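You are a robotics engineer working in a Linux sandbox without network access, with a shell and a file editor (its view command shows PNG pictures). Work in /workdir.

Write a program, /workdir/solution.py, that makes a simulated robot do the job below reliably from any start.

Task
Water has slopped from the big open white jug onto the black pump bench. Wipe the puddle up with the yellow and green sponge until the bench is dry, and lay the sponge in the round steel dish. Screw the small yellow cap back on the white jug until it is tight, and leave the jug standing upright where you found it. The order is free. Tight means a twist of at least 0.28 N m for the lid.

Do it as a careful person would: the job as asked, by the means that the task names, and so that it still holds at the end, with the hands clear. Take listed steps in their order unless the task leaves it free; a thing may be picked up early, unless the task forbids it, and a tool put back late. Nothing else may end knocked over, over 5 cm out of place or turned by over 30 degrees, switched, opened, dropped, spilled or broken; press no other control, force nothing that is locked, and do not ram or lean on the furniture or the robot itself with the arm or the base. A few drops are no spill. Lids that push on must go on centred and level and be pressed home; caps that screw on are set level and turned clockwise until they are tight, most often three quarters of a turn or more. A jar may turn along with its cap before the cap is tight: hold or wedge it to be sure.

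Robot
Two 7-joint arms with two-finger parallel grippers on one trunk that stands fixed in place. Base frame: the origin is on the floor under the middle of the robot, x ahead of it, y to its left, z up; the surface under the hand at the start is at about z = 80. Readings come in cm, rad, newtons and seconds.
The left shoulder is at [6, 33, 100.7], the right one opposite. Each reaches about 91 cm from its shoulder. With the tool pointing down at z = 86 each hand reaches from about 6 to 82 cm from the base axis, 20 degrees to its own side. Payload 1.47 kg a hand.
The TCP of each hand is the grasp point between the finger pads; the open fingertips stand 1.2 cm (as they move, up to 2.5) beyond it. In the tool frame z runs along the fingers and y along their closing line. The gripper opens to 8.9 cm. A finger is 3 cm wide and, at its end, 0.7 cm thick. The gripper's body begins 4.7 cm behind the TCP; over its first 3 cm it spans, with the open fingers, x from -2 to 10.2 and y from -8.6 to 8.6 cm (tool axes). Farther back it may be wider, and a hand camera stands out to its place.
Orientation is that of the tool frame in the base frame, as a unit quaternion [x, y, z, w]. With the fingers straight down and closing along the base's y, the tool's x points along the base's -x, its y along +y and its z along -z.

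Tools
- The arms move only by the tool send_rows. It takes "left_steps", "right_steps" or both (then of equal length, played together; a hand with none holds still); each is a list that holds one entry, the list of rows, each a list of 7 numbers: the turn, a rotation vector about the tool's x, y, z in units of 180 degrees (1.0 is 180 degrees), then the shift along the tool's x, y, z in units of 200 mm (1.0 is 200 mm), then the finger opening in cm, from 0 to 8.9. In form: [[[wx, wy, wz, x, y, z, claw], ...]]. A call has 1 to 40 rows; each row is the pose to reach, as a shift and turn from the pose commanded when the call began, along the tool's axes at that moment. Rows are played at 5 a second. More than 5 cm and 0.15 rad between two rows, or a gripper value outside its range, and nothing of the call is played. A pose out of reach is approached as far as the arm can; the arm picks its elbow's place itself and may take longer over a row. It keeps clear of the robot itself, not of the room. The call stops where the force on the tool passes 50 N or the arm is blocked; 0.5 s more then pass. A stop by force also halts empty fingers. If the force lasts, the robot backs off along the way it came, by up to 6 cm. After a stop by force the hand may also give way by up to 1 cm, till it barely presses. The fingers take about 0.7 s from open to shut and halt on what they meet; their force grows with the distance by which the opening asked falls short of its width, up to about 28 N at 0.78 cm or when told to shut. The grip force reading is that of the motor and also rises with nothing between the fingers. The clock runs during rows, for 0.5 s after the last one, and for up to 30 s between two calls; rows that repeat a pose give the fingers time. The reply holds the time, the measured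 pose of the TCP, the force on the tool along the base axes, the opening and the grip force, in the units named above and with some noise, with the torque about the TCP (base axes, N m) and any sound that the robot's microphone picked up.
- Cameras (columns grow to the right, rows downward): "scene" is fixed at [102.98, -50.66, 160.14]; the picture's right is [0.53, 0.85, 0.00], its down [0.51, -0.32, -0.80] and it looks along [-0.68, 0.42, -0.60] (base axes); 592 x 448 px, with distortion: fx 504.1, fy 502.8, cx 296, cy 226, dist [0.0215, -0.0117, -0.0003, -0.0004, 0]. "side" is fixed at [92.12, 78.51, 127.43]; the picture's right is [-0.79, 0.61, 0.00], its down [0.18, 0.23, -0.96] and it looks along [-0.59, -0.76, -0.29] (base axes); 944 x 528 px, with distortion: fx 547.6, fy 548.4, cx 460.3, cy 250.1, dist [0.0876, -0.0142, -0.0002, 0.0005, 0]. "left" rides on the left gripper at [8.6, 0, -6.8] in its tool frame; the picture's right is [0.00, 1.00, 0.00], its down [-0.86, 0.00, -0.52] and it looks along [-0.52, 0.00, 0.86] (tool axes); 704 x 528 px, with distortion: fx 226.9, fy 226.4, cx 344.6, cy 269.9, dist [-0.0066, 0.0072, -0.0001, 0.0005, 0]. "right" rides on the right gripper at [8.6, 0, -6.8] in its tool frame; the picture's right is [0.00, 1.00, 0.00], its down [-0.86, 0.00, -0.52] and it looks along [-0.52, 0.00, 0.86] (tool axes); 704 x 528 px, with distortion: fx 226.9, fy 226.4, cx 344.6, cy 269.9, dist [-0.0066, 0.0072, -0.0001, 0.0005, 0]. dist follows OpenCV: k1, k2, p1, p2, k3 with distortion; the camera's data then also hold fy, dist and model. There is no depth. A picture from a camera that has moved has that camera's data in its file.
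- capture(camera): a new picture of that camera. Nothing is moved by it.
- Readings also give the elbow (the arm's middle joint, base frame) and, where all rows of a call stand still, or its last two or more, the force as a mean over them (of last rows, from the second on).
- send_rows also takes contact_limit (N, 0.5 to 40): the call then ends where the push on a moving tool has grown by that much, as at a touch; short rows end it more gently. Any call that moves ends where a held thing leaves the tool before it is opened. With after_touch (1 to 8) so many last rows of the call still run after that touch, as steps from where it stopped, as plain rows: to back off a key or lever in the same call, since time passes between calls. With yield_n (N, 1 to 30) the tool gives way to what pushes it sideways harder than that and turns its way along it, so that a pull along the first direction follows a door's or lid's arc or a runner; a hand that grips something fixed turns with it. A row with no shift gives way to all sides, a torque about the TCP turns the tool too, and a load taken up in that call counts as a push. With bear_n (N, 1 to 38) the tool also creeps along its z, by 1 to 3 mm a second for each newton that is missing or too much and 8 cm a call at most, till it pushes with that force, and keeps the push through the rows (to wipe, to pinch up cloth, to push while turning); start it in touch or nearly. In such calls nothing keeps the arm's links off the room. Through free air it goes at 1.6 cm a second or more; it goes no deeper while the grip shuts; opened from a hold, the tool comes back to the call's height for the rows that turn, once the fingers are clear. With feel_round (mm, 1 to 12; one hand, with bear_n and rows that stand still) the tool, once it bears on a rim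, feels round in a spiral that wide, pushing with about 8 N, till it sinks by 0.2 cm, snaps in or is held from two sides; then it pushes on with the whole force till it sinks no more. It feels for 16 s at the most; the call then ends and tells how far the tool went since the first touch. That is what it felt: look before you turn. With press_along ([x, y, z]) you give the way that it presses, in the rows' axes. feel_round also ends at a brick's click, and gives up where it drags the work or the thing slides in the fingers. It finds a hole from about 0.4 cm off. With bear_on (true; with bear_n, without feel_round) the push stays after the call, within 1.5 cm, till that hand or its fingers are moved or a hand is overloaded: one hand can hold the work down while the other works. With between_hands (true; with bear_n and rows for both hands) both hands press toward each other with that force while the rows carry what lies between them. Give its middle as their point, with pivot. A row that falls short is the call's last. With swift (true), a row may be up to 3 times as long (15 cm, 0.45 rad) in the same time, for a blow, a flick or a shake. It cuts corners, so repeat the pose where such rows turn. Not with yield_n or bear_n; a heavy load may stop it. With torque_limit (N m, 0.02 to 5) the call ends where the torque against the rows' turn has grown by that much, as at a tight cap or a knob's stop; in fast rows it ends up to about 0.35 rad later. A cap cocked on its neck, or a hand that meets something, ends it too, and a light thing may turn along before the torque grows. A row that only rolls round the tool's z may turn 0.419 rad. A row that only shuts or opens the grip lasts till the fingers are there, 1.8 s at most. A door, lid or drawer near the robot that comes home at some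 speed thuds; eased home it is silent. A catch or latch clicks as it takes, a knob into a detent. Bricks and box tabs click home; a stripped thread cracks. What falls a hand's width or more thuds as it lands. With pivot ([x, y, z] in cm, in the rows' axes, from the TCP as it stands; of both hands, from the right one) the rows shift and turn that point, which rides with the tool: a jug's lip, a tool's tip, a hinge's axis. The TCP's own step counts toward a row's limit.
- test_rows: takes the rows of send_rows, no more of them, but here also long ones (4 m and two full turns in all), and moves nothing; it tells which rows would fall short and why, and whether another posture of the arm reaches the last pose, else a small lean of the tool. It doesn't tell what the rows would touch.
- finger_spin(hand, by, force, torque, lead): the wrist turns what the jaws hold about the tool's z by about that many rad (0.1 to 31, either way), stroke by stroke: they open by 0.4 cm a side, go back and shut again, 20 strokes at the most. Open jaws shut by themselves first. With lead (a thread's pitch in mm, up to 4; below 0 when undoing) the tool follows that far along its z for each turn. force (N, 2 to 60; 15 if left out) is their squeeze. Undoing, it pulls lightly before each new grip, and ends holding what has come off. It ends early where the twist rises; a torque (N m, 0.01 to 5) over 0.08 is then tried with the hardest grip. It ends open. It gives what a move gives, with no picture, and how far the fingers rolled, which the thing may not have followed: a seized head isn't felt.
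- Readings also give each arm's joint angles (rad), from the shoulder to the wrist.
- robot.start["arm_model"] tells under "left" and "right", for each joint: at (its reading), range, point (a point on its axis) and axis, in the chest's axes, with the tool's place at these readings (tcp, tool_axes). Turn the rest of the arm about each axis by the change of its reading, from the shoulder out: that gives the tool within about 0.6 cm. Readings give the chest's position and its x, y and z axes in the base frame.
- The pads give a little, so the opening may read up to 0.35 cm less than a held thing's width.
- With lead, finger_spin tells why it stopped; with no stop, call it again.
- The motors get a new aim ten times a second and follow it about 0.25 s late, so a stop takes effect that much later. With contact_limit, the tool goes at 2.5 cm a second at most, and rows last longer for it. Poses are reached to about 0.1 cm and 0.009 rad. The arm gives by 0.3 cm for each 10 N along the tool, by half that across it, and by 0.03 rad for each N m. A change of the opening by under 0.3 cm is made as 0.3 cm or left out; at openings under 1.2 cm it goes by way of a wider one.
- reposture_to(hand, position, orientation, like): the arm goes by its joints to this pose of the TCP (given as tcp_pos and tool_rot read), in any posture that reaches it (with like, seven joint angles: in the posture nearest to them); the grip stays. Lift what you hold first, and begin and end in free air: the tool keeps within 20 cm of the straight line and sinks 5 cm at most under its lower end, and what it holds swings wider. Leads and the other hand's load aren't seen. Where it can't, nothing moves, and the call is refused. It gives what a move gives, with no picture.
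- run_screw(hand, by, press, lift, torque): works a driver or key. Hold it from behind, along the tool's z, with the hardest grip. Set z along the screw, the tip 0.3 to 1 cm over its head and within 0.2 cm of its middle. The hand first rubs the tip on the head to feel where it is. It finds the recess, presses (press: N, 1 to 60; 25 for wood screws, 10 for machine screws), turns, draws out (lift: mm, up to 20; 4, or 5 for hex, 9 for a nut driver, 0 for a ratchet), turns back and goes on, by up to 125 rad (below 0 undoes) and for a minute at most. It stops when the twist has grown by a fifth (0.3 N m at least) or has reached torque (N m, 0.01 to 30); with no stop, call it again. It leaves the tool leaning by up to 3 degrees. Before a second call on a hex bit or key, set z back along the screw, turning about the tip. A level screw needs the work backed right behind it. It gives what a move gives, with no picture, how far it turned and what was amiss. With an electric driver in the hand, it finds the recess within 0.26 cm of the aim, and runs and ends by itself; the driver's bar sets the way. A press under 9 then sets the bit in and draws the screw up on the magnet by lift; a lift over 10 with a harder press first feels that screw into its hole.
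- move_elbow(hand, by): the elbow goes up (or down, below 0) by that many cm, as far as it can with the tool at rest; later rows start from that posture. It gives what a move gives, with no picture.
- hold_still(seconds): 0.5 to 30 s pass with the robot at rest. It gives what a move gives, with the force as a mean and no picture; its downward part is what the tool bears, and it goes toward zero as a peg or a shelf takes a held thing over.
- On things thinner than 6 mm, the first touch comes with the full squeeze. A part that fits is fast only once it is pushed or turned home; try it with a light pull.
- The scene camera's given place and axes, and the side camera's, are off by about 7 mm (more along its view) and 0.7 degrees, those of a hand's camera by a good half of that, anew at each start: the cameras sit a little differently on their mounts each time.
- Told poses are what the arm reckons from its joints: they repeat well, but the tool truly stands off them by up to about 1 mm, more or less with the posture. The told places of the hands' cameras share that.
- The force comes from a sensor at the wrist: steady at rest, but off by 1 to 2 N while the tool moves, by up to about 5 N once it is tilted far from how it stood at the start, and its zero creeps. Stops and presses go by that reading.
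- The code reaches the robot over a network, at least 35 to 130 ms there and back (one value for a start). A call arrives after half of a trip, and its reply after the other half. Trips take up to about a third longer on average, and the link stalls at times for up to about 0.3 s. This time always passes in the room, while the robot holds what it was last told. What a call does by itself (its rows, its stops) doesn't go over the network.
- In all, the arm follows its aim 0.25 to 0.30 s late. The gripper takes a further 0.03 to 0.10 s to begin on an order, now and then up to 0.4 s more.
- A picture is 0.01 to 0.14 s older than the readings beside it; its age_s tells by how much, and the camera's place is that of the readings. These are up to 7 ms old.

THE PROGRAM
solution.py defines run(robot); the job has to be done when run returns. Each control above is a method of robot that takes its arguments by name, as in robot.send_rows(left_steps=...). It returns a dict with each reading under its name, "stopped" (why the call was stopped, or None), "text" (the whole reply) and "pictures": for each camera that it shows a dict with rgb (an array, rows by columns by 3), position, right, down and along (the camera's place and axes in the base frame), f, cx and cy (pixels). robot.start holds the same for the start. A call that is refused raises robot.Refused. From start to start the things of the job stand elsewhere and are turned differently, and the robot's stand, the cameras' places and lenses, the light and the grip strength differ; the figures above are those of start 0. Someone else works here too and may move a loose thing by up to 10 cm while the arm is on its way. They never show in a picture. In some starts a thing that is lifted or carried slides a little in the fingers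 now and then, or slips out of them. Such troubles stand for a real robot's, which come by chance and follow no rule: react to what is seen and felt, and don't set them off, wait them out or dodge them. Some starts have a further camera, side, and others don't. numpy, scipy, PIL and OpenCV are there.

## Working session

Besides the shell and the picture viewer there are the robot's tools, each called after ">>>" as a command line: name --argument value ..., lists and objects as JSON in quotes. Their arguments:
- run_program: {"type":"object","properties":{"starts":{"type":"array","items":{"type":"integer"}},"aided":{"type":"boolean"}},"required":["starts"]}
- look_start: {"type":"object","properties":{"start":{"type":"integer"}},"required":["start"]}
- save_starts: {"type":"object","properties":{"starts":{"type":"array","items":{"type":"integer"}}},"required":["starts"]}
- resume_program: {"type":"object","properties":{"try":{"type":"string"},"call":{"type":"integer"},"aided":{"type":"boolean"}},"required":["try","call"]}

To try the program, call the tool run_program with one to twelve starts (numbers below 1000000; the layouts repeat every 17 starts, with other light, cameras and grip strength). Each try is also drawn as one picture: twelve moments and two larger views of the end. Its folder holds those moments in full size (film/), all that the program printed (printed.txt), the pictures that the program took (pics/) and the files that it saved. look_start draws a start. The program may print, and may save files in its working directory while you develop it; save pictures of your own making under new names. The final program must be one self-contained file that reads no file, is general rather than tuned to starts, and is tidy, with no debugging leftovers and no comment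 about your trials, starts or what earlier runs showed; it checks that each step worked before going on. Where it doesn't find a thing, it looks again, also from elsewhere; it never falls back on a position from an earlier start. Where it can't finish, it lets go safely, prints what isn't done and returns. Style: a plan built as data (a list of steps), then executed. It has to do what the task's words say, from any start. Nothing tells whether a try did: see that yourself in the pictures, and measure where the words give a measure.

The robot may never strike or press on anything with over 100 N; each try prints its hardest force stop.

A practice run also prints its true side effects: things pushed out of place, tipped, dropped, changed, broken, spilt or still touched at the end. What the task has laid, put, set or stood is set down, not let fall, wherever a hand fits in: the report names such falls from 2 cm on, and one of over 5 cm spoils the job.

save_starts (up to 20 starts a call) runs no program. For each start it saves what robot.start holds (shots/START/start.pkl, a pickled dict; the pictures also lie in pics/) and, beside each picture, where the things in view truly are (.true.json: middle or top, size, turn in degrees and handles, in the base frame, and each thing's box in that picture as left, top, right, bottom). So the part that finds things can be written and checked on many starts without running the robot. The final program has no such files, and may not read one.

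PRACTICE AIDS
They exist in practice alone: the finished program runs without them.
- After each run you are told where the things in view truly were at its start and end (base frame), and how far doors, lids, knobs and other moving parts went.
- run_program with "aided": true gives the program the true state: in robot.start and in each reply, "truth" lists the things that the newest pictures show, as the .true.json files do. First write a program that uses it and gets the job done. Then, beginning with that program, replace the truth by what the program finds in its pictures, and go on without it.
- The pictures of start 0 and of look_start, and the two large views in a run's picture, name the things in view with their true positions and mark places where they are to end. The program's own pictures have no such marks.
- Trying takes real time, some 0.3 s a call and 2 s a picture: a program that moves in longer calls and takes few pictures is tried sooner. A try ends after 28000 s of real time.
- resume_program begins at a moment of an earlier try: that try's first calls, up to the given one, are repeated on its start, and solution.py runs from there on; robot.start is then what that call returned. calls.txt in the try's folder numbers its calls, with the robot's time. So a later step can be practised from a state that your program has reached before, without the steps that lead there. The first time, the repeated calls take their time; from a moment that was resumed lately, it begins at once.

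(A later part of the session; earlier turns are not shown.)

```bash
cd /workdir && cat dev/p_hand.py dev/p_bench.py dev/p_job.py dev/p_dbg.py
```

```text
# ---------------------------------------------------------------- moving

class Trouble(Exception):
    """A step did not work out."""


class Link:
    """The robot and its newest readings."""

    def __init__(self, robot):
        self.robot, self.readings = robot, dict(robot.start)

    def call(self, control, **arguments):
        try:
            reply = getattr(self.robot, control)(**arguments)
        except self.robot.Refused as refusal:
            raise Trouble(f"{control} was refused: {refusal}") from refusal
        self.readings.update(reply)
        return reply

    def picture(self, camera):
        return self.call("capture", camera=camera)["pictures"][camera]


class Hand:
    """One arm with its gripper and camera."""

    WRIST_RANGE = 2.75

    def __init__(self, link, name):
        self.link, self.name = link, name
        self.side = 1 if name == "left" else -1
        self.shoulder = SHOULDER * [1, self.side]
        self.arm = Arm(link.readings["arm_model"][name], link.readings["chest position"], self.side)
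        self.opening = OPEN
        self.mount = np.zeros(6)

    def read(self, name):
        return np.array(self.link.readings[f"{self.name}_{name}"], float)

    @property
    def place(self):
        return self.read("tcp_pos")

    @property
    def axes(self):
        return Rotation.from_quat(self.read("tool_rot")).as_matrix()

    @property
    def pose(self):
        """The measured pose, with the yaw counted on past a half turn as the wrist joint goes."""
        place, axes = self.place, self.axes
        near = self.middle_yaw(place) + self.side * self.read("joint angles")[6]
        yaw = near + wrap(np.arctan2(-axes[0, 1], axes[1, 1]) - near)
        return make_pose(place, place[2], yaw, np.arctan2(axes[2, 0], -axes[2, 2]))

    # ---- what the arm can do

    def middle_yaw(self, place):
        """The yaw at which the wrist joint is in the middle of its range."""
        away = place[..., :2] - self.shoulder
        return np.arctan2(away[..., 1], away[..., 0]) + self.side * np.pi

    def home_yaw(self, place):
        """The usable yaw that brings the camera nearest to the robot."""
        return self.middle_yaw(place) - self.side * self.WRIST_RANGE

    def ceiling(self, poses):
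        """The greatest height to which the arm can raise these poses."""
        lean = poses[..., 4]
        wrist = poses[..., :2] + WRIST_HEIGHT * np.sin(lean)[..., None] * heading(poses[..., 3])
        out = np.linalg.norm(wrist - self.shoulder, axis=-1) - 7.6
        return 98.7 - WRIST_HEIGHT * np.cos(lean) + np.sqrt(np.maximum(64 ** 2 - out ** 2, 0))

    def drawn_in(self, pose, z):
        """The pose, drawn toward the shoulder until the arm can raise it to this height."""
        while self.ceiling(pose) < z:
            pose = shifted(pose, 0.005 * (self.shoulder - pose[:2]))
        return pose

    def reachable(self, poses):
        """Those of the poses that the arm can take and lift a thing from, with their yaws counted its way."""
        poses = np.array(poses)
        middle = self.middle_yaw(poses)
        turn = wrap(poses[:, 3] - middle)
        poses[:, 3] = middle + turn
        return poses[(np.abs(turn) < self.WRIST_RANGE + 1e-6) & (self.ceiling(poses) >= LOW_Z)]

    def gap(self, pose, jug):
        """The least gap to the jug that hand and forearm may have in this pose."""
        gap = jug.gap(*self.arm.hand_balls(pose))
        if not 0 < gap < 25:
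            return gap
        middle = self.middle_yaw(pose)
        near = [np.pi - self.side * middle, 0.4, 0, 1.9, 0, 0.9, self.side * (pose[3] - middle)]
        postures = [self.arm.solve(pose, swing, near) for swing in Arm.SWINGS]
        return min(gap, min((jug.gap(*self.arm.forearm_balls(joints)) for joints in postures if joints is not None),
                            default=-np.inf))

    # ---- doing it

    def send(self, moves, **options):
        """Play rows of turn and shift with the present opening; returns why the robot stopped early, or None."""
        rows = [[*map(float, move), float(self.opening)] for move in moves]
        return self.link.call("send_rows", **{f"{self.name}_steps": [rows]}, **options)["stopped"]

    def play(self, poses, rest=0, **options):
        """Go through the poses and rest in the last; returns why the robot stopped early, or None."""
        poses = np.vstack([poses, np.tile(poses[-1], (rest, 1))])
        for part in np.array_split(poses, (len(poses) + 39) // 40):
            turns = Rotation.from_matrix(self.axes.T @ tool_axes(part)).as_rotvec()
            stopped = self.send(np.hstack([turns / np.pi, (part[:, :3] - self.place) @ self.axes / 20]), **options)
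            if stopped:
                return stopped
        return None

    def follow(self, poses):
        """A move through free air."""
        stopped = self.play(poses, rest=2)
        if not stopped and np.linalg.norm(self.place - poses[-1, :3]) > 0.5:
            stopped = self.play(spread([self.pose, poses[-1]], 2.0), rest=2)
        if stopped or np.linalg.norm(self.place - poses[-1, :3]) > 1.0:
            raise Trouble(f"the {self.name} hand did not reach {np.round(poses[-1, :3], 1)}: {stopped}")

    def move(self, pose, step=3.0):
        self.follow(spread([self.pose, pose], step))

    def rise(self, z):
        pose = self.pose
        height = min(z, self.ceiling(pose)) - pose[2]
        if height > 0.3:
            self.move(raised(pose, height))

    def lower(self, pose, force, step=0.4):
        """Feel the way to this pose; returns whether something was touched."""
        return self.play(spread([self.pose, pose], step), rest=1, contact_limit=force) is not None

    def roll(self, angle, **options):
        """Turn clockwise about the fingers' axis and rest; returns why the robot stopped early, or None."""
        count = int(np.ceil(abs(angle) / 0.14))
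        return self.send([[0, 0, angle / np.pi * min(k / count, 1), 0, 0, 0] for k in range(1, count + 4)], **options)

    def hold(self, **options):
        return self.send(np.zeros((3, 6)), **options)

    def grip(self, opening):
        self.opening = opening
        self.hold()

    def look(self):
        return View(self.link.picture(self.name), True, self.mount)

    def calibrate(self, views, centre):
        self.mount = fit_mount(views, centre, self.mount)
        note("mount", self.name, self.mount)


# ---------------------------------------------------------------- the bench

class Bench:
    """Where the things are, and how the hands get to them."""

    PARKS = {"left": (30, 38, 122), "right": (28, -40, 124)}
    LOOKOUTS = (((38, 14, 124), (38, -22, 124)), ((46, 42, 118), (46, -64, 119)),
                ((52, 16, 114), (61, -38, 115)), ((34, -4, 118), (32, -50, 118)))

    def __init__(self, robot):
        self.link = Link(robot)
        self.left, self.right = Hand(self.link, "left"), Hand(self.link, "right")
        views = [View(robot.start["pictures"][name], name != "scene") for name in ("left", "right", "scene")]
        self.places = {name: spot(views) for name, spot in SPOTTERS.items()}
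        self.jug = Jug(self.places["jug"])
        self.lookouts = {name: cycle(self.LOOKOUTS) for name in SPOTTERS}

    # ---- knowing where things are

    def place_of(self, name):
        """Where a thing was last seen; if it is lost, it is looked for from several places."""
        for _ in self.LOOKOUTS:
            if self.places[name] is not None:
                break
            for hand in (self.left, self.right):
                self.park(hand)
            views = [View(self.link.picture("scene"), False)]
            for hand, place in zip((self.left, self.right), np.array(next(self.lookouts[name]), float)):
                self.travel(hand, make_pose(place, place[2], hand.home_yaw(place)), over=HIGH_Z)
                views.append(hand.look())
                self.park(hand)
            self.places[name] = SPOTTERS[name](views)
            note("looked for", name, self.places[name])
        if self.places[name] is None:
            raise Trouble(f"the {name} is nowhere to be seen")
        return self.places[name]

    def found(self, name, place):
        """Note and return the place at which a close look found a thing; None makes it lost."""
        self.places[name] = place
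        if place is None:
            raise Trouble(f"the {name} is not to be seen where it was")
        return place

    # ---- getting about

    def best_pose(self, hand, poses, liked_yaw, merit=lambda pose: 0.0):
        """The pose that best joins room to the jug, upright fingers, the liked yaw and merit; None if none will do."""
        def appeal(pose):
            return merit(pose) - 0.1 * abs(pose[3] - liked_yaw) - 4 * abs(pose[4]) - 0.5 * np.sign(abs(pose[4]))

        best, most = None, -np.inf
        for pose in sorted(hand.reachable(poses), key=appeal, reverse=True):
            if appeal(pose) < most:
                break
            gap = hand.gap(pose, self.jug)
            worth = appeal(pose) + 2 * min(gap - 2.5, 0)
            if gap > 0.5 and worth > most:
                best, most = pose, worth
        return best

    def travel(self, hand, goal, over=LOW_Z, step=4.0):
        """Up, across and down, by the lowest way that keeps clear of the jug."""
        def gap(poses):
            return self.jug.gap(*hand.arm.hand_balls(np.array(poses)))

        start, goal = hand.pose, raised(goal, min(hand.ceiling(goal) - goal[2], 0))
        for height in (min(over + 14 * max(abs(start[4]), abs(goal[4])), HIGH_Z), HIGH_Z):
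            up, above = (raised(pose, max(min(height, hand.ceiling(pose)) - pose[2], 0)) for pose in (start, goal))
            ways = [[], [np.append(above[:3], up[3:])], [np.append(up[:3], above[3:])]]
            if height == HIGH_Z:
                ways += [[hand.drawn_in(pose, height) for pose in (up, above)]]
                ways += [[hand.drawn_in(shifted(pose, 12 * way), pose[2])] for pose in (above, up) for way in circle(8)]
            for between in ways:
                across = spread([up, *between, above], step if min(up[2], above[2]) >= height else 0.7 * step)
                across[:, 2] = np.minimum(np.maximum(across[:, 2], height), hand.ceiling(across))
                if across[:, 2].min() > LOW_Z - 3.5 and gap(across) > np.clip(gap([up, above]) - 0.2, 0.3, 2.5):
                    return hand.follow(spread([start, up, *across, goal], step + 0.5))
        raise Trouble(f"the {hand.name} hand has no clear way past the jug")

    def park_pose(self, hand):
        place = np.array(self.PARKS[hand.name], float)
        return make_pose(place, place[2], hand.home_yaw(place))

    def is_parked(self, hand):
        return np.linalg.norm(hand.place - self.park_pose(hand)[:3]) < 3

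    def park(self, hand):
        if not self.is_parked(hand):
            self.travel(hand, self.park_pose(hand), over=HIGH_Z)

    def make_way_for(self, hand):
        self.park(self.left if hand is self.right else self.right)

    def survey(self, hand, name, turn):
        """A picture from above of the place where a thing was last seen, if possible at this turn of the wrist."""
        place = self.place_of(name)
        self.make_way_for(hand)
        pose = self.best_pose(hand, [grasp_pose(place, BENCH_Z + 0.5, yaw, lean) for yaw in YAWS for lean in LEANS],
                              hand.middle_yaw(place) + turn)
        if pose is None:
            self.places[name] = None
            raise Trouble(f"the {name} is out of reach")
        self.travel(hand, raised(pose, 21))
        return hand.look()


# ---------------------------------------------------------------- the plan

@dataclass
class Step:
    """act is repeated until done holds, each time after the steps whose results it needs."""
    aim: str
    hand: Hand
    act: Callable[[], None]
    done: Callable[[], bool]
    needs: tuple = ()
    tries: int = 6


def build_plan(bench):
    cap, wipe, left, right = Capping(bench), Wiping(bench), bench.left, bench.right
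    measure_jug = Step("measure the jug", right, cap.measure_jug, cap.knows_jug)
    pick_cap = Step("pick up the cap", right, cap.pick_cap, cap.holds_cap, (measure_jug,), tries=8)
    turn_cap = Step("hold the cap open side down", right, cap.turn_cap_upright, cap.holds_cap_upright, (pick_cap,))
    set_cap = Step("set the cap on the neck", right, cap.set_cap, lambda: cap.on_neck, (measure_jug, turn_cap))
    outline_puddle = Step("outline the puddle", left, wipe.outline_puddle, wipe.knows_puddle)
    pick_sponge = Step("pick up the sponge", left, wipe.pick_sponge, wipe.holds_sponge, tries=8)
    return [
        measure_jug,
        pick_cap,
        turn_cap,
        set_cap,
        Step("screw the cap tight on the jug", right, cap.screw_cap, lambda: cap.tight, (set_cap,)),
        Step("free the right hand", right, cap.put_cap_back, lambda: not cap.holds_cap(), tries=2),
        Step("draw the right hand back", right, lambda: bench.park(right), lambda: bench.is_parked(right), tries=2),
        outline_puddle,
        pick_sponge,
        Step("wipe the bench dry", left, wipe.wipe, lambda: wipe.dry, (outline_puddle, pick_sponge)),
        Step("lay the sponge in the dish", left, wipe.lay_sponge, lambda: wipe.laid, (pick_sponge,)),
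        Step("free the left hand", left, wipe.put_sponge_back, lambda: not wipe.holds_sponge(), tries=2),
        Step("draw the left hand back", left, lambda: bench.park(left), lambda: bench.is_parked(left), tries=2),
    ]


def back_off(hand):
    """Straight up, clear of the bench or of the jug's neck."""
    try:
        hand.rise(max(LOW_Z, min(hand.place[2] + 8, HIGH_Z)))
    except Trouble as trouble:
        print(f"Could not back off: {trouble}.")


def carry_out(step):
    """Returns whether the step's result holds in the end."""
    while not step.done():
        if step.tries == 0 or not all(map(carry_out, step.needs)):
            return False
        step.tries -= 1
        note("==", step.aim, step.hand.link.readings["clock"])
        try:
            step.act()
        except Trouble as trouble:
            print(f"Trouble while trying to {step.aim}: {trouble}.")
            back_off(step.hand)
    return True


def run(robot):
    undone = [step.aim for step in build_plan(Bench(robot)) if not carry_out(step)]
    print(f"Not done: {'; '.join(undone)}." if undone else "The jug is capped, the bench dry and the sponge in the dish.")


import builtins, time as _time
_LOG = open("log.txt", "w")
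def note(*a):
    np.set_printoptions(precision=3, suppress=True, linewidth=220)
    builtins.print(*[x if isinstance(x, str) or x is None else np.round(np.asarray(x, float), 3) for x in a], file=_LOG, flush=True)
def print(*a):
    builtins.print(*a); builtins.print(*a, file=_LOG, flush=True)
_call = Link.call
_count = [0]
_last = {}
def call(self, control, **arguments):
    reply = _call(self, control, **arguments)
    _count[0] += 1
    if control == "capture":
        T = [(t["name"][:6], t["centre"], t.get("yaw"), t.get("tilt")) for t in reply.get("truth", []) if t["name"] in ("lid", "sponge", "water jug", "steel parts dish")]
        new = [t for t in T if _last.get(t[0]) != t]
        _last.update({t[0]: t for t in T})
        h = arguments["camera"]
        inh = []
        if h in ("left", "right"):
            p = np.array(self.readings[h + "_tcp_pos"]); A = Rotation.from_quat(self.readings[h + "_tool_rot"]).as_matrix()
            for t in T:
                if t[0] in ("lid", "sponge") and np.linalg.norm(p - t[1]) < 4:
                    inh = ["INHAND", np.round((t[1] - p) @ A, 2).tolist(), t[3]]
                    new = [n for n in new if n is not t]
        builtins.print(f"  [{_count[0]}] pic {h}", self.readings.get(h + "_tcp_pos"), *new, *inh, file=_LOG, flush=True)
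    else:
        extra = [l for l in reply["text"].splitlines() if "sound" in l.lower() or "hear" in l.lower() or "feel_round" in arguments and not l.startswith(("left", "right", "chest", "clock"))]
        if reply["stopped"] or extra:
            builtins.print(f"  [{_count[0]}] t={reply['clock']}", str(reply["stopped"]).split(";")[0][:150], *extra, file=_LOG, flush=True)
    return reply
Link.call = call
```

```bash
cd /workdir && cat dev/p_cap.py
```

```text
# ---------------------------------------------------------------- capping the jug

class Capping:
    """The right hand's work."""

    WIDE, PUSH = 7.0, 12.0
    # Twists in N m: one that shows the cap has seated, the least that counts as tight, and the aim
    SEATED, ENOUGH, AIM = 0.1, 0.32, 0.39
    # Two leans, a quarter turn apart, that the hand can take close to the bench
    CAMERA_UP, CAMERA_DOWN = 1.05, 1.05 - np.pi / 2

    def __init__(self, bench):
        self.bench, self.hand = bench, bench.right
        self.views, self.mouth = {}, None
        self.source = self.first_place = self.first_clutter = None
        self.lean = self.turned = 0.0
        self.approaches = 0
        self.upside_down = self.on_neck = self.tight = False

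    def knows_jug(self):
        return self.mouth is not None

    def holds_cap(self):
        return self.hand.opening == 0 and abs(self.hand.read("gripper_width") - 2 * CAP_RADIUS) < 0.35

    def holds_cap_upright(self):
        return self.holds_cap() and not self.upside_down

    # ---- the jug

    def look_into_jug(self, turn):
        """Find the mouth with the camera straight above it."""
        bench, hand = self.bench, self.hand
        for _ in range(4):
            near = bench.place_of("jug")
            if bench.jug.centre is None or np.linalg.norm(near - bench.jug.centre) > 1.5:
                bench.jug = Jug(near)
            yaw = hand.middle_yaw(near) + turn
            bench.travel(hand, make_pose(near + CAMERA_OFFSET * heading(yaw), MOUTH_VIEW_Z, yaw), over=HIGH_Z)
            view = self.views[turn] = View(bench.link.picture(hand.name), on_hand=True)
            mouth = bench.found("jug", find_mouth(view, near))
            if np.linalg.norm(view.place[:2] - mouth) < 0.7:
                return mouth
        raise Trouble("the jug does not stay in one place")

    def measure_jug(self):
        """Look from two opposite sides, so that the camera's errors cancel."""
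        bench, hand = self.bench, self.hand
        self.mouth = None
        bench.make_way_for(hand)
        turn = np.copysign(np.pi / 2, hand.pose[3] - hand.middle_yaw(hand.place))
        first, second = self.look_into_jug(turn), self.look_into_jug(-turn)
        if np.linalg.norm(first - second) > 2.5:
            raise Trouble("the jug was moved between two looks")
        self.mouth = bench.found("jug", (first + second) / 2)
        bench.jug = Jug(self.mouth, find_jug_yaw(self.views.values(), self.mouth), JUG_HALF)
        note("jug", self.mouth, np.degrees(bench.jug.yaw))

    # ---- the cap on the bench

    def grasp_for(self, cap, clutter, turn):
        """The best pose in which to take the cap, with room for the fingers and the camera."""
        def room(pose):
            local = turned(clutter - cap, -pose[3])
            fingers = box_distance(np.abs(local), [0, 4.2], 0.0, [1.6, 0.8]).min(initial=1.5)
            camera = box_distance(local, [-8.0, 0], 0.0, [3.5, 3.0]).min(initial=0.0)
            return 3 * fingers + 8 * camera * max(-pose[4], 0)

        poses = [grasp_pose(cap, BENCH_Z + CAP_TIP_HEIGHT, yaw, lean) for yaw in YAWS for lean in LEANS]
        grasp = self.bench.best_pose(self.hand, poses, self.hand.middle_yaw(cap) + turn, room)
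        if grasp is None:
            raise Trouble("the cap is out of reach")
        note("cap grasp", grasp, room(grasp) / 3, self.hand.gap(grasp, self.bench.jug))
        return grasp

    def close_on_cap(self):
        hand = self.hand
        hand.grip(0.0)
        note("width", hand.read("gripper_width"), hand.read("gripper_force"), hand.place, hand.read("joint angles"))
        if not self.holds_cap():
            hand.grip(self.WIDE)
            raise Trouble("the fingers did not close on the cap")
        self.bench.places["cap"] = None

    def lower_round_cap(self, grasp):
        hand = self.hand
        hand.move(raised(grasp, 2.8))
        if hand.lower(grasp, 5) or hand.place[2] > grasp[2] + 0.5:
            raise Trouble("the hand met something on the way down to the cap")

    def put_cap_down(self, pose):
        self.hand.move(raised(pose, 2))
        self.hand.lower(raised(pose, -0.5), 4, step=0.3)
        note("put down", self.hand.place[2] - pose[2])
        self.hand.grip(self.WIDE)

    def put_cap_back(self):
        self.bench.travel(self.hand, raised(self.source, 2), step=3.0)
        self.put_cap_down(self.source)
        self.bench.places["cap"] = self.source[:2]

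    def pick_cap(self):
        bench, hand = self.bench, self.hand
        # Each new approach comes from another side, as a lamp may glare in the cap.
        turn, self.approaches = wrap(np.pi / 2 - 1.2 * self.approaches), self.approaches + 1
        hand.opening = self.WIDE
        high = bench.survey(hand, "cap", turn)
        cap = bench.found("cap", find_cap(high, bench.places["cap"]))
        clutter = find_clutter(high, cap)
        clutter = clutter[np.linalg.norm(clutter - cap, axis=1) > CAP_RADIUS + 1.0]
        if self.first_place is None:
            self.first_place, self.first_clutter = cap, clutter
        for _ in range(3):
            grasp = self.grasp_for(cap, clutter, turn)
            bench.travel(hand, raised(grasp, 6.5))
            low = hand.look()
            hand.calibrate([*self.views.values(), high, low], cap)
            aim, cap = cap, bench.found("cap", find_cap(low, cap))
            if np.linalg.norm(cap - aim) < 1.5:
                break
        else:
            raise Trouble("the cap does not stay in one place")
        self.source, self.lean, self.upside_down = shifted(grasp, cap - aim), grasp[4], is_upside_down(low, cap)
        self.lower_round_cap(self.source)
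        self.close_on_cap()
        hand.rise(LOW_Z)

    def turning_place(self):
        """A free place near where the cap first lay, and a yaw at which the hand can lean far both ways there."""
        hand = self.hand

        def room(place, yaw):
            return (box_distance(self.first_clutter, place, yaw, [13, 5]).min(initial=2.0)
                    - 0.02 * np.linalg.norm(place - self.first_place) - 0.3 * abs(yaw - hand.middle_yaw(place)))

        options = [(place, hand.middle_yaw(place) + turn) for place in Grid(self.first_place, 9, 3).xy.reshape(-1, 2)
                   for turn in np.linspace(-0.9, 0.9, 7)]
        for place, yaw in sorted(options, key=lambda option: -room(*option)):
            poses = [grasp_pose(place, BENCH_Z + 1, yaw, lean) for lean in (self.CAMERA_UP, self.CAMERA_DOWN, self.lean)]
            if all(hand.ceiling(pose) > LOW_Z and hand.gap(pose, self.bench.jug) > 3 for pose in poses):
                note("turning place", place, yaw - hand.middle_yaw(place), room(place, yaw))
                return place, yaw
        raise Trouble("there is no room to turn the cap over")

    def turn_cap_upright(self):
        """A cap that lay open side up gets two quarter turns; between them it stands on its edge for a new grip."""
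        if not self.upside_down:
            return
        hand, (place, yaw) = self.hand, self.turning_place()

        def flat(lean):
            return grasp_pose(place, BENCH_Z + CAP_TIP_HEIGHT, yaw, lean)

        def on_edge(lean, lean_when_flat):
            middle = at_height(place, BENCH_Z + CAP_HEIGHT / 2) - flat(lean_when_flat)[:3]
            return pose_with(middle @ tool_axes(flat(lean_when_flat)), make_pose(place, BENCH_Z + CAP_RADIUS, yaw, lean))

        self.source = flat(self.lean)
        self.put_cap_back()
        hand.rise(hand.place[2] + 2.8)
        self.source, self.lean = flat(self.CAMERA_UP), self.CAMERA_UP
        self.lower_round_cap(self.source)
        self.close_on_cap()
        hand.rise(hand.place[2] + 2.8)
        self.put_cap_down(on_edge(self.CAMERA_DOWN, self.CAMERA_UP))
        hand.move(on_edge(self.CAMERA_UP, self.CAMERA_DOWN))
        self.close_on_cap()
        self.source, self.lean, self.upside_down = flat(self.CAMERA_DOWN), self.CAMERA_DOWN, False
        hand.rise(hand.place[2] + 2.8)
        hand.move(raised(self.source, 3))

    # ---- the cap on the neck

    def hold_cap_over_neck(self):
        """Carry the cap to the jug; returns a picture that shows both."""
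        hand, middle = self.hand, self.hand.middle_yaw(self.mouth)
        over = grasp_pose(self.mouth, NECK_Z + 2.3 + CAP_TIP_HEIGHT, np.clip(hand.pose[3], middle - 2, middle + 2), self.lean)
        self.bench.travel(hand, over, over=over[2])
        return hand.look()

    def seat_cap(self):
        """Lower the held cap level over the mouth, and feel for the neck if it lands on its edge."""
        hand = self.hand
        view = self.hold_cap_over_neck()
        mouth = find_mouth_past_cap(view, self.mouth)
        if mouth is None:
            self.measure_jug()
            view, mouth = self.hold_cap_over_neck(), self.mouth
        held = find_held_cap(view, hand.place, hand.axes, self.lean)
        if held is None:
            self.put_cap_back()
            raise Trouble("the cap does not sit well in the fingers")
        rim, lean = held
        level = pose_with(rim, make_pose(mouth, 0.0, hand.pose[3], lean))
        hand.move(raised(level, NECK_Z + 0.6))
        touched = hand.lower(raised(level, SEAT_Z - 0.6), 4, step=0.25)
        note("set", touched, hand.place + hand.axes @ rim, hand.read("contact_force"), hand.read("moment"))
        if touched and (hand.place + hand.axes @ rim)[2] > SEAT_Z + 0.4:
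            hand.hold(bear_n=8, feel_round=5, press_along=(-hand.axes[2]).tolist())
            note("felt", hand.place + hand.axes @ rim, hand.read("contact_force"), hand.read("moment"))
        if not touched or (hand.place + hand.axes @ rim)[2] > SEAT_Z + 0.4:
            raise Trouble("the cap did not go over the neck")

    def look_at_neck(self):
        """A picture with the open fingers upright over the neck, and the whole turn of the wrist ahead."""
        hand = self.hand
        above = grasp_pose(self.mouth, SEAT_Z + 6.5, hand.home_yaw(self.mouth))
        hand.rise(above[2])
        self.bench.travel(hand, above, over=HIGH_Z)
        return hand.look()

    def settle_cap(self, yaw):
        """Centre a cap that hangs askew on the neck by closing the fingers on it."""
        hand = self.hand
        grasp = grasp_pose(self.mouth, SEAT_Z + 0.8, yaw)
        hand.opening = OPEN
        hand.move(raised(grasp, 5.5))
        if not hand.lower(grasp, 4, step=0.5):
            hand.grip(2 * CAP_RADIUS + 0.1)
            hand.grip(self.WIDE)

    def check_neck(self):
        """Note whether the cap sits level on the neck; returns its place there."""
        view = self.look_at_neck()
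        for turn in (0.0, np.pi / 2, np.pi / 4):
            if find_cap(view, self.mouth, SEAT_Z) is not None or spot_cap([view], Grid(self.mouth, 5, 0.2), JUG_HEIGHT) is None:
                break
            self.settle_cap(self.hand.home_yaw(self.mouth) - turn)
            view = self.look_at_neck()
        cap = find_cap(view, self.mouth, SEAT_Z)
        self.on_neck = cap is not None
        if not self.on_neck:
            raise Trouble("the cap is not on the neck")
        return cap

    def set_cap(self):
        try:
            self.seat_cap()
        except Trouble as trouble:
            if self.holds_cap() or self.mouth is None:
                self.mouth = None
                raise
            print(f"The fingers are empty: {trouble}.")
        self.hand.grip(self.WIDE)
        self.turned = 0.0
        self.check_neck()

    def twist_cap(self):
        """Turn the cap in short strokes, pressing so that the jug stays put; returns the twist reached."""
        hand = self.hand
        unloaded, twist, strained = hand.read("moment")[2], 0.0, 0.0
        hand.grip(0.0)
        while twist < self.AIM and strained < 0.42:
            if not self.holds_cap():
                raise Trouble("the fingers are not on the cap")
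            if hand.pose[3] < hand.middle_yaw(hand.place) - hand.WRIST_RANGE + 0.2:
                break
            angle = 0.3 if twist < self.SEATED else 0.07
            stopped = hand.roll(angle, bear_n=self.PUSH)
            if stopped:
                raise Trouble(f"the turn was stopped: {stopped}")
            self.turned += angle
            strained += angle if twist >= self.SEATED else 0.0
            twist = hand.read("moment")[2] - unloaded
            note("twist", self.turned, twist, hand.place, hand.read("contact_force"))
        return twist

    def screw_cap(self):
        hand = self.hand
        for _ in range(3):
            cap = self.check_neck()
            note("on neck", cap, cap - self.mouth)
            if np.linalg.norm(cap - self.mouth) < 0.5:
                break
            self.mouth = self.bench.jug.centre = cap
        self.lower_round_cap(grasp_pose(self.mouth, SEAT_Z + 0.3, hand.home_yaw(self.mouth)))
        try:
            twist = self.twist_cap()
            if twist >= self.SEATED and self.turned < 1.5:
                hand.roll(-self.turned - 0.3)
                self.turned = 0.0
                raise Trouble("the cap jammed askew, so it was turned back")
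        finally:
            hand.grip(self.WIDE)
        hand.rise(MOUTH_VIEW_Z)
        if twist < self.ENOUGH:
            raise Trouble("the cap is not tight yet")
        self.tight = find_cap(hand.look(), self.mouth, SEAT_Z) is not None
        if not self.tight:
            raise Trouble("the cap is not to be seen on the jug")
```

```bash
cd /workdir && cat dev/p_wipe.py; cat dev/e8.py dev/e9.py dev/x.sh dev/ed.py dev/sm.py
```

```text
# ---------------------------------------------------------------- wiping

class Wiping:
    """The left hand's work."""

    SQUEEZE, PUSH = 4.6, 5.0
    TOUCH_Z = BENCH_Z + SPONGE_TIP_HEIGHT + FINGER_LENGTH

    def __init__(self, bench):
        self.bench, self.hand = bench, bench.left
        self.puddle = self.wet = self.clutter = self.source = None
        self.dry = self.laid = False

    def knows_puddle(self):
        return self.puddle is not None

    def sponge_offset(self):
        """How far along the tool's x the held sponge's middle lies, or None if the fingers are empty."""
        hand = self.hand
        return find_held_sponge(hand.look(), hand.place, hand.axes) if hand.opening == self.SQUEEZE else None

    def holds_sponge(self):
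        return self.sponge_offset() is not None

    def with_sponge_at(self, xy, z, yaw, offset):
        return self.hand.drawn_in(make_pose(xy + offset * heading(yaw), z, yaw), z)

    def outline_puddle(self):
        bench, hand, views = self.bench, self.hand, []
        near = bench.place_of("puddle")
        bench.make_way_for(hand)
        for z, turn, aside in ((BENCH_Z + 30, 0.0, -6.0), (BENCH_Z + 18, 0.9, 2.0)):
            yaw = hand.home_yaw(near) + turn
            bench.travel(hand, hand.drawn_in(make_pose(near + aside * heading(yaw), z, yaw), z))
            views.append(hand.look())
        hand.calibrate(views, near)
        puddle = find_puddle(views[-1], near)
        centre = bench.found("puddle", None if puddle is None else puddle.mean(axis=0))
        clutter, sponge = find_clutter(views[0], centre), bench.places["sponge"]
        clutter = clutter[cKDTree(puddle).query(clutter)[0] > 1.5]
        self.clutter = clutter if sponge is None else clutter[np.linalg.norm(clutter - sponge, axis=1) > 7]
        self.puddle = self.wet = puddle
        note("puddle", centre, len(puddle) * 0.04)

    def floor_at(self, place):
        dish = self.bench.places["dish"]
        return DISH_FLOOR if dish is not None and np.linalg.norm(place - dish) < DISH_RADIUS - 2 else 0.0

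    def grasp_for(self, sponge, along):
        """The upright pose in which to take the sponge across its width, or None."""
        tip_z = BENCH_Z + self.floor_at(sponge) + SPONGE_TIP_HEIGHT
        poses = [grasp_pose(sponge, tip_z, yaw) for yaw in (along, along + np.pi)]
        return self.bench.best_pose(self.hand, poses, self.hand.home_yaw(sponge))

    def slide_sponge(self, sponge, along, clutter):
        """Draw the sponge by its top, in the puddle's general direction, to where it can be grasped."""
        bench, hand = self.bench, self.hand
        clutter = clutter[box_distance(clutter, sponge, along, SPONGE_HALF) > 1.8]
        toward = np.arctan2(*(bench.place_of("puddle") - sponge)[::-1])
        shifts = [length * heading(toward + aside) for length in (4, 6, 8, 11, 14) for aside in np.linspace(-1.2, 1.2, 9)]

        def cost(shift):
            swept = box_distance(clutter, sponge + np.linspace(0.3, 1, 4)[:, None, None] * shift, along, SPONGE_HALF)
            return np.linalg.norm(shift) - shift @ heading(toward) / 4 - 3 * swept.min(initial=1.0)

        for shift in sorted(shifts, key=cost):
            if all(self.grasp_for(sponge + share * shift, along) is not None for share in (0.6, 1.0)):
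                break
        else:
            raise Trouble("there is no place to which to draw the sponge")
        poses = [grasp_pose(sponge, BENCH_Z + SPONGE_HEIGHT - 0.5, yaw, lean) for yaw in YAWS for lean in LEANS]
        press = bench.best_pose(hand, poses, hand.pose[3])
        if press is None:
            raise Trouble("the sponge is out of reach")
        note("slide", shift, press)
        hand.opening = 3.0
        bench.travel(hand, raised(press, 2.5))
        hand.lower(raised(press, -0.8), 4)
        hand.move(shifted(hand.pose, shift), 1.0)
        hand.rise(LOW_Z)
        bench.places["sponge"] = sponge + shift

    def pick_sponge(self):
        bench, hand = self.bench, self.hand
        hand.opening = OPEN
        view = bench.survey(hand, "sponge", -hand.WRIST_RANGE)
        for _ in range(5):
            near = bench.places["sponge"]
            sponge, along = find_sponge(view, near, self.floor_at(near)) or (None, None)
            grasp = self.grasp_for(bench.found("sponge", sponge), along)
            if grasp is None:
                self.slide_sponge(sponge, along, find_clutter(view, sponge))
                hand.opening = OPEN
                view = bench.survey(hand, "sponge", -hand.WRIST_RANGE)
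            elif np.all(np.abs(hand.pose - raised(grasp, 7)) < [1.5, 1.5, 1.5, 0.2, 0.1]):
                break
            else:
                bench.travel(hand, raised(grasp, 7), over=grasp[2] + 7)
                view = hand.look()
        else:
            raise Trouble("the sponge does not stay in one place")
        note("sponge grasp", grasp, hand.gap(grasp, bench.jug))
        hand.move(raised(grasp, 2.8))
        if hand.lower(grasp, 4) and hand.place[2] > grasp[2] + 1.0:
            raise Trouble("the fingers met something on the way down to the sponge")
        hand.grip(self.SQUEEZE)
        note("width", hand.read("gripper_width"), hand.read("gripper_force"), hand.place, hand.read("joint angles"))
        self.source, bench.places["sponge"] = grasp, None
        hand.rise(LOW_Z)

    def strokes(self, yaw):
        """Corners of a path that sweeps the sponge's long side over all that is wet, twice."""
        local = turned(self.wet, -yaw)
        middle, half = (local.max(axis=0) + local.min(axis=0)) / 2, np.ptp(local, axis=0) / 2
        half = np.maximum(half - [3.0, 0.0], [0.3, 2.5])
        corners = turned(middle + half * np.array([[-1, -1], [-1, 1], [1, 1], [1, -1]]), yaw)
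        nearest = np.linalg.norm(corners - self.hand.shoulder, axis=1).argmin()
        return corners[(nearest + np.arange(9)) % 4]

    def look_past_sponge(self, place, z):
        """A picture from over a place, with the held sponge to one side of it."""
        hand = self.hand
        pose = self.bench.best_pose(hand, [make_pose(place + 7 * heading(yaw), z, yaw) for yaw in YAWS], hand.pose[3],
                                    lambda pose: min(hand.ceiling(pose) - z, 0))
        if pose is None:
            raise Trouble("there is no pose from which to look")
        self.bench.travel(hand, pose, step=3.0)
        return hand.look()

    def wipe(self):
        bench, hand = self.bench, self.hand
        centre = self.wet.mean(axis=0)

        def room(pose):
            half = np.abs(turned(self.wet - centre, -pose[3])).max(axis=0) + [1.5, 5.0]
            return box_distance(self.clutter, centre, pose[3], half).min(initial=2.0)

        pose = bench.best_pose(hand, [make_pose(centre, self.TOUCH_Z, yaw) for yaw in YAWS], hand.home_yaw(centre), room)
        if pose is None:
            raise Trouble("the puddle is out of reach")
        yaw, corners = pose[3], self.strokes(pose[3])
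        note("wipe yaw", yaw, room(pose))
        bench.travel(hand, make_pose(corners[0], self.TOUCH_Z + 4, yaw), step=3.0)
        offset = self.sponge_offset()
        if offset is None:
            raise Trouble("the sponge is not in the fingers")
        hand.move(self.with_sponge_at(corners[0], self.TOUCH_Z + 2, yaw, offset))
        hand.lower(self.with_sponge_at(corners[0], self.TOUCH_Z - 0.4, yaw, offset), 3, step=0.3)
        note("touch", hand.place)
        for corner in corners[1:]:
            stroke = spread([hand.pose, self.with_sponge_at(corner, hand.place[2], yaw, offset)], 1.0)
            stopped = hand.play(stroke, bear_n=self.PUSH)
            note("wipe", hand.place, hand.read("contact_force"))
            if stopped:
                raise Trouble(f"the stroke was stopped: {stopped}")
        remains = find_remains(self.look_past_sponge(self.puddle.mean(axis=0), BENCH_Z + 16), self.puddle)
        self.dry = len(remains) == 0
        if not self.dry:
            self.wet = remains
            raise Trouble("the bench is not dry yet")

    def lay_sponge(self):
        bench, hand = self.bench, self.hand
        dish = bench.place_of("dish")
        dish = bench.found("dish", find_dish(self.look_past_sponge(dish, BENCH_Z + 22), dish))
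        for _ in range(3):
            bench.travel(hand, make_pose(dish, BENCH_Z + 13, hand.home_yaw(dish)), step=3.0)
            view = hand.look()
            aim, dish = dish, bench.found("dish", find_dish(view, dish))
            if np.linalg.norm(dish - aim) < 1.5:
                break
        else:
            raise Trouble("the dish does not stay in one place")
        offset, yaw = find_held_sponge(view, hand.place, hand.axes), hand.pose[3]
        if offset is None:
            raise Trouble("the sponge is not in the fingers")
        hand.move(self.with_sponge_at(dish, self.TOUCH_Z + DISH_HEIGHT + 1.5, yaw, offset))
        hand.lower(self.with_sponge_at(dish, self.TOUCH_Z + DISH_FLOOR - 0.5, yaw, offset), 2.5)
        note("dish touch", hand.place)
        if hand.place[2] > self.TOUCH_Z + DISH_HEIGHT - 0.5:
            raise Trouble("the sponge met the dish's rim")
        hand.grip(7.5)
        hand.rise(BENCH_Z + 20)
        view = hand.look()
        sponge, _ = find_sponge(view, dish, DISH_FLOOR) or (None, None)
        self.laid = np.linalg.norm(bench.found("sponge", sponge) - bench.found("dish", find_dish(view, dish))) < 2.0
        if not self.laid:
            raise Trouble("the sponge does not lie in the middle of the dish")

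    def put_sponge_back(self):
        self.bench.travel(self.hand, raised(self.source, 3), step=3.0)
        self.hand.lower(raised(self.source, -0.4), 2.5)
        self.hand.grip(7.5)

# experiment: let the cap go at a random moment of the carry, to see how it lands
_rng = np.random.default_rng()
_drop = {"left": None, "right": None}
_send = Hand.send
def send(self, moves, **options):
    k = _drop[self.name]
    if k is None or options:
        return _send(self, moves, **options)
    if k >= len(moves):
        _drop[self.name] = k - len(moves)
        return _send(self, moves, **options)
    _drop[self.name] = None
    wide = 5.6 if self.name == "right" else 7.5
    rows = [[*map(float, m), float(self.opening if i < k else wide)] for i, m in enumerate(moves[:k + 3])]
    self.opening = wide
    r = self.link.call("send_rows", **{f"{self.name}_steps": [rows]})
    note("DROPPED at", self.place)
    _send(self, np.zeros((5, 6)))
    return "let go"
Hand.send = send

def lid(bench):
    for cam in ("scene", "right", "left"):
        T = [t for t in bench.link.call("capture", camera=cam).get("truth", []) if t["name"] == "lid"]
        if T:
            return T[0]

def run(robot):
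    bench = Bench(robot)
    plan = build_plan(bench)
    for k in range(4):
        plan[1].tries = 3
        if not carry_out(plan[1]):
            note("FAILED to pick"); break
        _drop["right"] = int(_rng.integers(0, 32))
        try:
            plan[2].act()
        except Trouble as t:
            print("Trouble", t)
            back_off(bench.right)
        t = lid(bench)
        note("LID", str(t and (t["centre"], t.get("tilt"), t.get("yaw"))))
        if _drop["right"] is not None or t is None or t["centre"][2] < 70:
            break
        if t.get("tilt", 0) > 20:
            bench.places["cap"] = np.array(t["centre"][:2])
            try:
                bench.right.opening = 7.0
                for turn in (1.5, 0, -1.5):
                    bench.survey(bench.right, "cap", turn)
                    p = bench.right.pose; p[2] = 89.6
                    bench.right.move(p); bench.right.look()
            except Trouble as t:
                print("Trouble", t)
            break

# experiment: turn the cap over on purpose, then let the plan deal with it
def run(robot):
    bench = Bench(robot)
    plan = build_plan(bench)
    carry_out(plan[1])
    cap = plan[1].act.__self__
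    cap.upside_down = True
    carry_out(plan[2])
    bench.right.look()
    cap.put_cap_back()
    bench.right.rise(LOW_Z)
    note("NOW THE PLAN")
    for step in plan[:5]:
        if not carry_out(step):
            note("FAILED", step.aim)
#!/bin/sh
# build with an experiment file that overrides run()
cd /workdir; ./build.sh >/dev/null; cat dev/$1 >> solution.py; python -m py_compile solution.py
def sub(path, old, new, count=1):
    s = open(path).read()
    assert s.count(old) >= 1, (path, old)
    assert count != 1 or s.count(old) == 1, (path, old, s.count(old))
    open(path, 'w').write(s.replace(old, new))
def between(path, start, end, new):
    s = open(path).read()
    i = s.index(start); j = s.index(end, i) if end else len(s)
    open(path, 'w').write(s[:i] + new + s[j:])
import sys,glob,re
def nums(s): return [float(x) for x in re.findall(r'-?\d+\.?\d*',s)]
for run in sorted(glob.glob(f'runs/{sys.argv[1]}_*'),key=lambda r:int(r.split('start')[1])):
    L=open(f'{run}/log.txt').read().splitlines()
    tw=[nums(l) for l in L if l.startswith('twist')]
    held=[nums(l) for l in L if l.startswith('held [')]
    felt=[l for l in L if 'since the first touch' in l]
    sp=[nums(l)[-1] for l in L if l.startswith('held sponge')]
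    rem=[l[8:] for l in L if l.startswith('remains')]
    print(run[5:],'tw',tw[-1][:2] if tw else None,'held',held[-1] if held else None,'felt',[nums(f.split('touch:')[1])[:3] for f in felt],'sp %.1f-%.1f'%(min(sp),max(sp)) if sp else '',rem)
    for l in L:
        if l.startswith(('Trouble','Not done','Could','looked')) or 'left the tool' in l or 'thud' in l: print('     ',l[:170])
```

```bash
cd /workdir && cat runs/018_start4/log.txt | grep -v '^twist' | cut -c1-220; echo ------; cat runs/018_start11/log.txt | grep -v '^twist' | cut -c1-220
```

```text
== measure the jug 0.0
  [3] pic right [51.09, -38.24, 116.35] ('sponge', [53.3, -14.2, 81.6], None, None) ('steel ', [55.4, 41.7, 82.1], 131.0, 0) ('water ', [51.7, -30.0, 93.4], -10.0, 0) ('lid', [62.0, -19.0, 81.1], 90.0, 0)
mouth [ 51.561 -30.126] 1.0 2.006 0.931
  [5] pic right [52.09, -38.65, 116.28]
mouth [ 51.592 -30.165] 1.0 1.987 1.0
  [7] pic right [51.04, -21.6, 116.37]
mouth [ 51.773 -29.924] 1.0 1.982 0.944
jug [ 51.682 -30.044] 176.471
== pick up the cap 13.6
  [9] pic right [61.85, -18.84, 104.02]
cap [ 61.854 -19.164] 2.365 1.0
cap grasp [ 61.785 -18.77   83.067  -1.396  -0.27 ] 1.5 2.771
  [11] pic right [61.79, -18.84, 89.57]
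mount right [ 0.033  0.197 -0.36   0.     0.     0.005]
cap [ 61.937 -19.168] 2.422 1.0
hollow 0.007
width 4.76 27.9 [ 61.89 -18.76  83.03] [ 0.585  0.56  -0.293  1.716 -0.14   0.934 -1.325]
== hold the cap open side down 29.6
turning place [ 55.854 -10.164] -0.3 -5.294
  [18] t=38.0 stopped in row 7 (right hand): the force on the tool changed by as much as was asked
put down 0.903
  [22] t=46.2 stopped in row 8 (right hand): the force on the tool changed by as much as was asked
Trouble while trying to hold the cap open side down: the hand met something on the way down to the cap.
== pick up the cap 47.8
  [25] pic right [56.3, -10.16, 103.76] ('sponge', [53.3, -17.8, 81.6], None, None) ('lid', [56.0, -9.0, 81.1], -1.0, 0)
cap [55.926 -9.04 ] 2.452 1.0
cap grasp [55.926 -9.04  82.75  -2.269  0.   ] 1.499 4.228
  [27] pic right [55.81, -8.98, 89.23]
mount right [ 0.172  0.159 -0.442 -0.002 -0.001  0.002]
cap [55.988 -9.086] 2.428 1.0
hollow 0.082
width 4.72 27.6 [56.   -9.08 82.76] [ 2.808 -0.67  -2.225  1.827 -0.637  0.977 -0.012]
== hold the cap open side down 61.9
  [32] pic right [55.93, -9.13, 92.02] INHAND [0.08, 0.02, 1.62] 1
  [35] t=67.7 stopped in row 9 (right hand): the force on the tool changed by as much as was asked
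put down 0.03
NOW THE PLAN
== pick up the cap 71.0
  [39] pic right [55.96, -9.19, 103.8] ('lid', [56.0, -9.0, 81.1], -1.0, 0)
cap [55.976 -9.127] 2.465 1.0
cap grasp [55.976 -9.127 82.75  -4.712  0.   ] 1.5 3.458
  [41] pic right [55.92, -9.11, 89.19]
mount right [-0.003 -0.016 -0.587 -0.007  0.002  0.004]
cap [56.033 -9.079] 2.439 1.0
hollow 0.029
width 4.76 28.1 [56.07 -9.04 82.76] [ 2.822 -0.663 -2.243  1.824 -0.62   0.972  2.416]
== set the cap on the neck 85.2
  [47] pic right [51.62, -30.06, 111.82] INHAND [-0.06, -0.08, 1.62] 0
arc [ 0.017 -0.048] 0.024 0.089
held [ 0.075 -0.059 -0.184  0.004] 0.135
  [49] t=91.4 stopped in row 5 (right hand): the force on the tool changed by as much as was asked
set 1.0 [ 51.762 -30.033 106.915] [0.2 0.1 0.1] [-0.04  0.02  0.  ]
  [50] t=109.4 None the right tool went since the first touch: [-0.18, 0.48, 0.09]
felt [ 51.558 -29.656 105.496] [ 6.9 -7.5  9.3] [-0.4   0.27  0.02]
  [55] pic right [51.57, -30.03, 113.99] ('water ', [51.8, -30.0, 93.4], -10.0, 0) ('lid', [51.8, -30.0, 106.3], -12.0, 0)
cap [ 51.648 -30.084] 2.399 0.917
cap [ 51.648 -30.084] 2.399 0.917
== screw the cap tight on the jug 122.3
  [57] pic right [51.75, -30.03, 114.0]
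cap [ 51.649 -30.089] 2.399 0.917
cap [ 51.649 -30.089] 2.399 0.917
on neck [ 51.649 -30.089] [-0.033 -0.045]
  [80] pic right [51.71, -30.05, 116.21] ('lid', [51.8, -30.0, 106.1], 88.0, 0)
cap [ 51.704 -30.231] 2.355 1.0
------
== measure the jug 0.0
  [3] pic right [44.02, -65.46, 116.26] ('sponge', [40.2, -22.9, 81.6], None, None) ('steel ', [44.2, 19.2, 82.1], 72.0, 0) ('water ', [47.4, -56.5, 93.4], 14.0, 0)
mouth [ 47.877 -55.922] 0.996 2.189 0.764
  [5] pic right [43.77, -63.39, 116.29]
mouth [ 47.885 -56.022] 1.0 2.176 1.0
  [7] pic right [52.07, -48.55, 116.31] ('lid', [52.0, -24.0, 81.1], 90.0, 0)
mouth [ 46.991 -56.844] 1.0 2.161 0.972
  [9] pic right [51.25, -49.41, 116.31]
mouth [ 47.061 -56.82 ] 1.0 2.185 0.958
jug [ 47.473 -56.421] 25.21
== pick up the cap 15.8
  [11] pic right [51.97, -23.97, 103.77]
cap [ 52.214 -23.602] 2.593 0.986
cap grasp [ 52.214 -23.602  82.75   -1.396   0.   ] 1.5 14.547
  [13] pic right [52.29, -23.6, 89.27]
mount right [ 0.011 -0.221  1.228 -0.005 -0.006 -0.003]
cap [ 52.07  -23.929] 2.442 1.0
hollow -0.013
width 4.75 28.2 [ 52.08 -23.92  82.74] [ 1.244  0.433 -1.087  2.199  0.541  0.808 -1.939]
== hold the cap open side down 31.7
turning place [ 49.214 -14.602] -0.9 1.026
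  [20] t=40.2 stopped in row 10 (right hand): the force on the tool changed by as much as was asked
put down -0.01
width 4.75 27.5 [ 48.   -13.93  82.86] [ 2.244  1.386 -1.227  2.51   0.888  0.274  0.949]
  [28] t=56.5 stopped in row 9 (right hand): the force on the tool changed by as much as was asked
put down 0.169
width 4.75 27.7 [ 47.43 -13.61  83.2 ] [ 2.271  1.379 -1.241  2.52   0.848  0.291  0.99 ]
  [34] pic right [49.82, -14.97, 86.24] INHAND [0.32, 0.02, 2.17] 179
  [37] t=74.1 stopped in row 10 (right hand): the force on the tool changed by as much as was asked
put down -0.031
NOW THE PLAN
== pick up the cap 77.0
  [41] pic right [49.86, -14.92, 103.79] ('lid', [49.2, -14.6, 81.1], 161.0, 180)
cap [ 49.122 -14.583] 2.53 1.0
cap grasp [ 49.122 -14.583  82.75   -2.443   0.   ] 1.5 26.371
  [43] pic right [49.12, -14.59, 89.25]
mount right [-0.116 -0.283  1.216 -0.007 -0.004 -0.003]
cap [ 49.087 -14.556] 2.488 1.0
hollow 0.573
width 4.75 27.7 [ 49.07 -14.56  82.81] [ 1.314  0.335 -0.93   2.215  0.396  0.763 -0.579]
== hold the cap open side down 89.6
turning place [ 49.214 -14.602] -0.9 1.026
  [50] t=96.6 stopped in row 10 (right hand): the force on the tool changed by as much as was asked
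put down 0.06
width 4.72 27.9 [ 48.12 -14.02  82.9 ] [ 2.178  1.161 -1.276  2.578  0.19   0.133  1.471]
  [58] t=112.7 stopped in row 9 (right hand): the force on the tool changed by as much as was asked
put down 0.089
width 4.75 28.1 [ 47.42 -13.6   83.08] [ 2.215  1.175 -1.278  2.576  0.251  0.173  1.433]
== set the cap on the neck 123.7
Trouble while trying to set the cap on the neck: the right hand did not reach [ 48.1 -56.8 112.3]: None.
== measure the jug 131.6
  [69] pic right [51.73, -48.97, 116.32] INHAND [0.49, -0.02, 2.12] 29
mouth [ 47.017 -56.825] 1.0 2.16 0.944
  [71] pic right [42.66, -64.22, 116.37] INHAND [0.48, -0.01, 2.17] 29
mouth [ 47.931 -55.991] 1.0 2.214 0.944
Trouble while trying to measure the jug: the jug is not to be seen where it was.
== measure the jug 141.9
  [73] pic scene None ('lid', [27.7, -39.6, 121.7], -151.0, 29)
  [75] pic left [38.01, 13.97, 124.04]
  [78] pic right [37.97, -22.0, 123.99] INHAND [0.46, -0.02, 2.19] 30
looked for jug [ 46.4 -59.2]
  [81] pic right [41.84, -66.44, 116.39] INHAND [0.42, 0.03, 2.19] 29
mouth [ 47.953 -55.811] 0.964 2.242 0.861
Trouble while trying to measure the jug: the jug is not to be seen where it was.
== measure the jug 157.4
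  [83] pic scene None ('lid', [27.6, -39.6, 121.8], -151.0, 29)
  [85] pic left [46.02, 41.98, 117.94] ('lid', [27.6, -39.7, 121.8], -151.0, 29)
  [88] pic right [46.07, -64.01, 119.02] INHAND [0.49, -0.03, 2.22] 29
looked for jug [ 45.2 -57.2]
  [91] pic right [40.82, -64.53, 116.34] INHAND [0.45, -0.07, 2.14] 30
mouth [ 48.051 -55.987] 0.964 2.244 0.861
Trouble while trying to measure the jug: the jug is not to be seen where it was.
== measure the jug 173.2
  [93] pic scene None ('lid', [27.6, -39.7, 121.8], -151.0, 29)
  [95] pic left [51.95, 15.9, 114.11] ('lid', [27.6, -39.7, 121.7], -151.0, 29)
  [98] pic right [61.0, -37.98, 114.99] INHAND [0.43, -0.03, 2.19] 29
looked for jug [ 49.2 -57.2]
  [101] pic right [45.03, -64.74, 116.37] INHAND [0.46, -0.06, 2.17] 29
mouth [ 47.83  -55.993] 1.0 2.15 0.889
  [103] pic right [43.71, -63.48, 116.27] INHAND [0.43, -0.03, 2.17] 29
mouth [ 47.876 -56.019] 1.0 2.18 0.972
  [105] pic right [51.99, -48.42, 116.25] INHAND [0.51, -0.07, 2.15] 29
mouth [ 46.993 -56.849] 1.0 2.16 0.944
  [107] pic right [51.28, -49.42, 116.37] INHAND [0.55, -0.0, 2.17] 29
mouth [ 47.081 -56.838] 1.0 2.192 0.972
jug [ 47.479 -56.428] 25.21
== set the cap on the neck 199.0
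  [109] pic right [47.1, -57.18, 112.26] INHAND [0.45, 0.04, 2.11] 0
arc [-0.065 -0.068] 0.02 0.083
held [ 0.125 -0.027 -0.083  0.014] 0.179
  [111] t=203.9 stopped in row 5 (right hand): the force on the tool changed by as much as was asked
set 1.0 [ 47.427 -56.479 106.82 ] [-0.8  0.1  0.5] [-0.05 -0.11 -0.04]
  [112] t=207.5 stopped in row 3 (right hand): it sank and bears again, or is held from two sides the right tool went since the first touch: [-0.05, -0.1, -1.54] stopped in row 3 (right hand): it sank and bears again, or
felt [ 47.372 -56.514 105.305] [-0.8  0.   0.3] [-0.06 -0.12 -0.05]
  [116] pic right [47.47, -56.38, 114.03] ('lid', [47.4, -56.5, 106.3], -54.0, 0)
cap [ 47.357 -56.401] 2.413 1.0
cap [ 47.357 -56.401] 2.413 1.0
== screw the cap tight on the jug 217.8
  [118] pic right [47.43, -56.46, 114.03]
cap [ 47.352 -56.388] 2.409 1.0
cap [ 47.352 -56.388] 2.409 1.0
on neck [ 47.352 -56.388] [-0.126  0.04 ]
  [142] pic right [47.34, -56.49, 116.26] ('lid', [47.4, -56.5, 106.1], 44.0, 0)
cap [ 47.245 -56.622] 2.305 0.778
```

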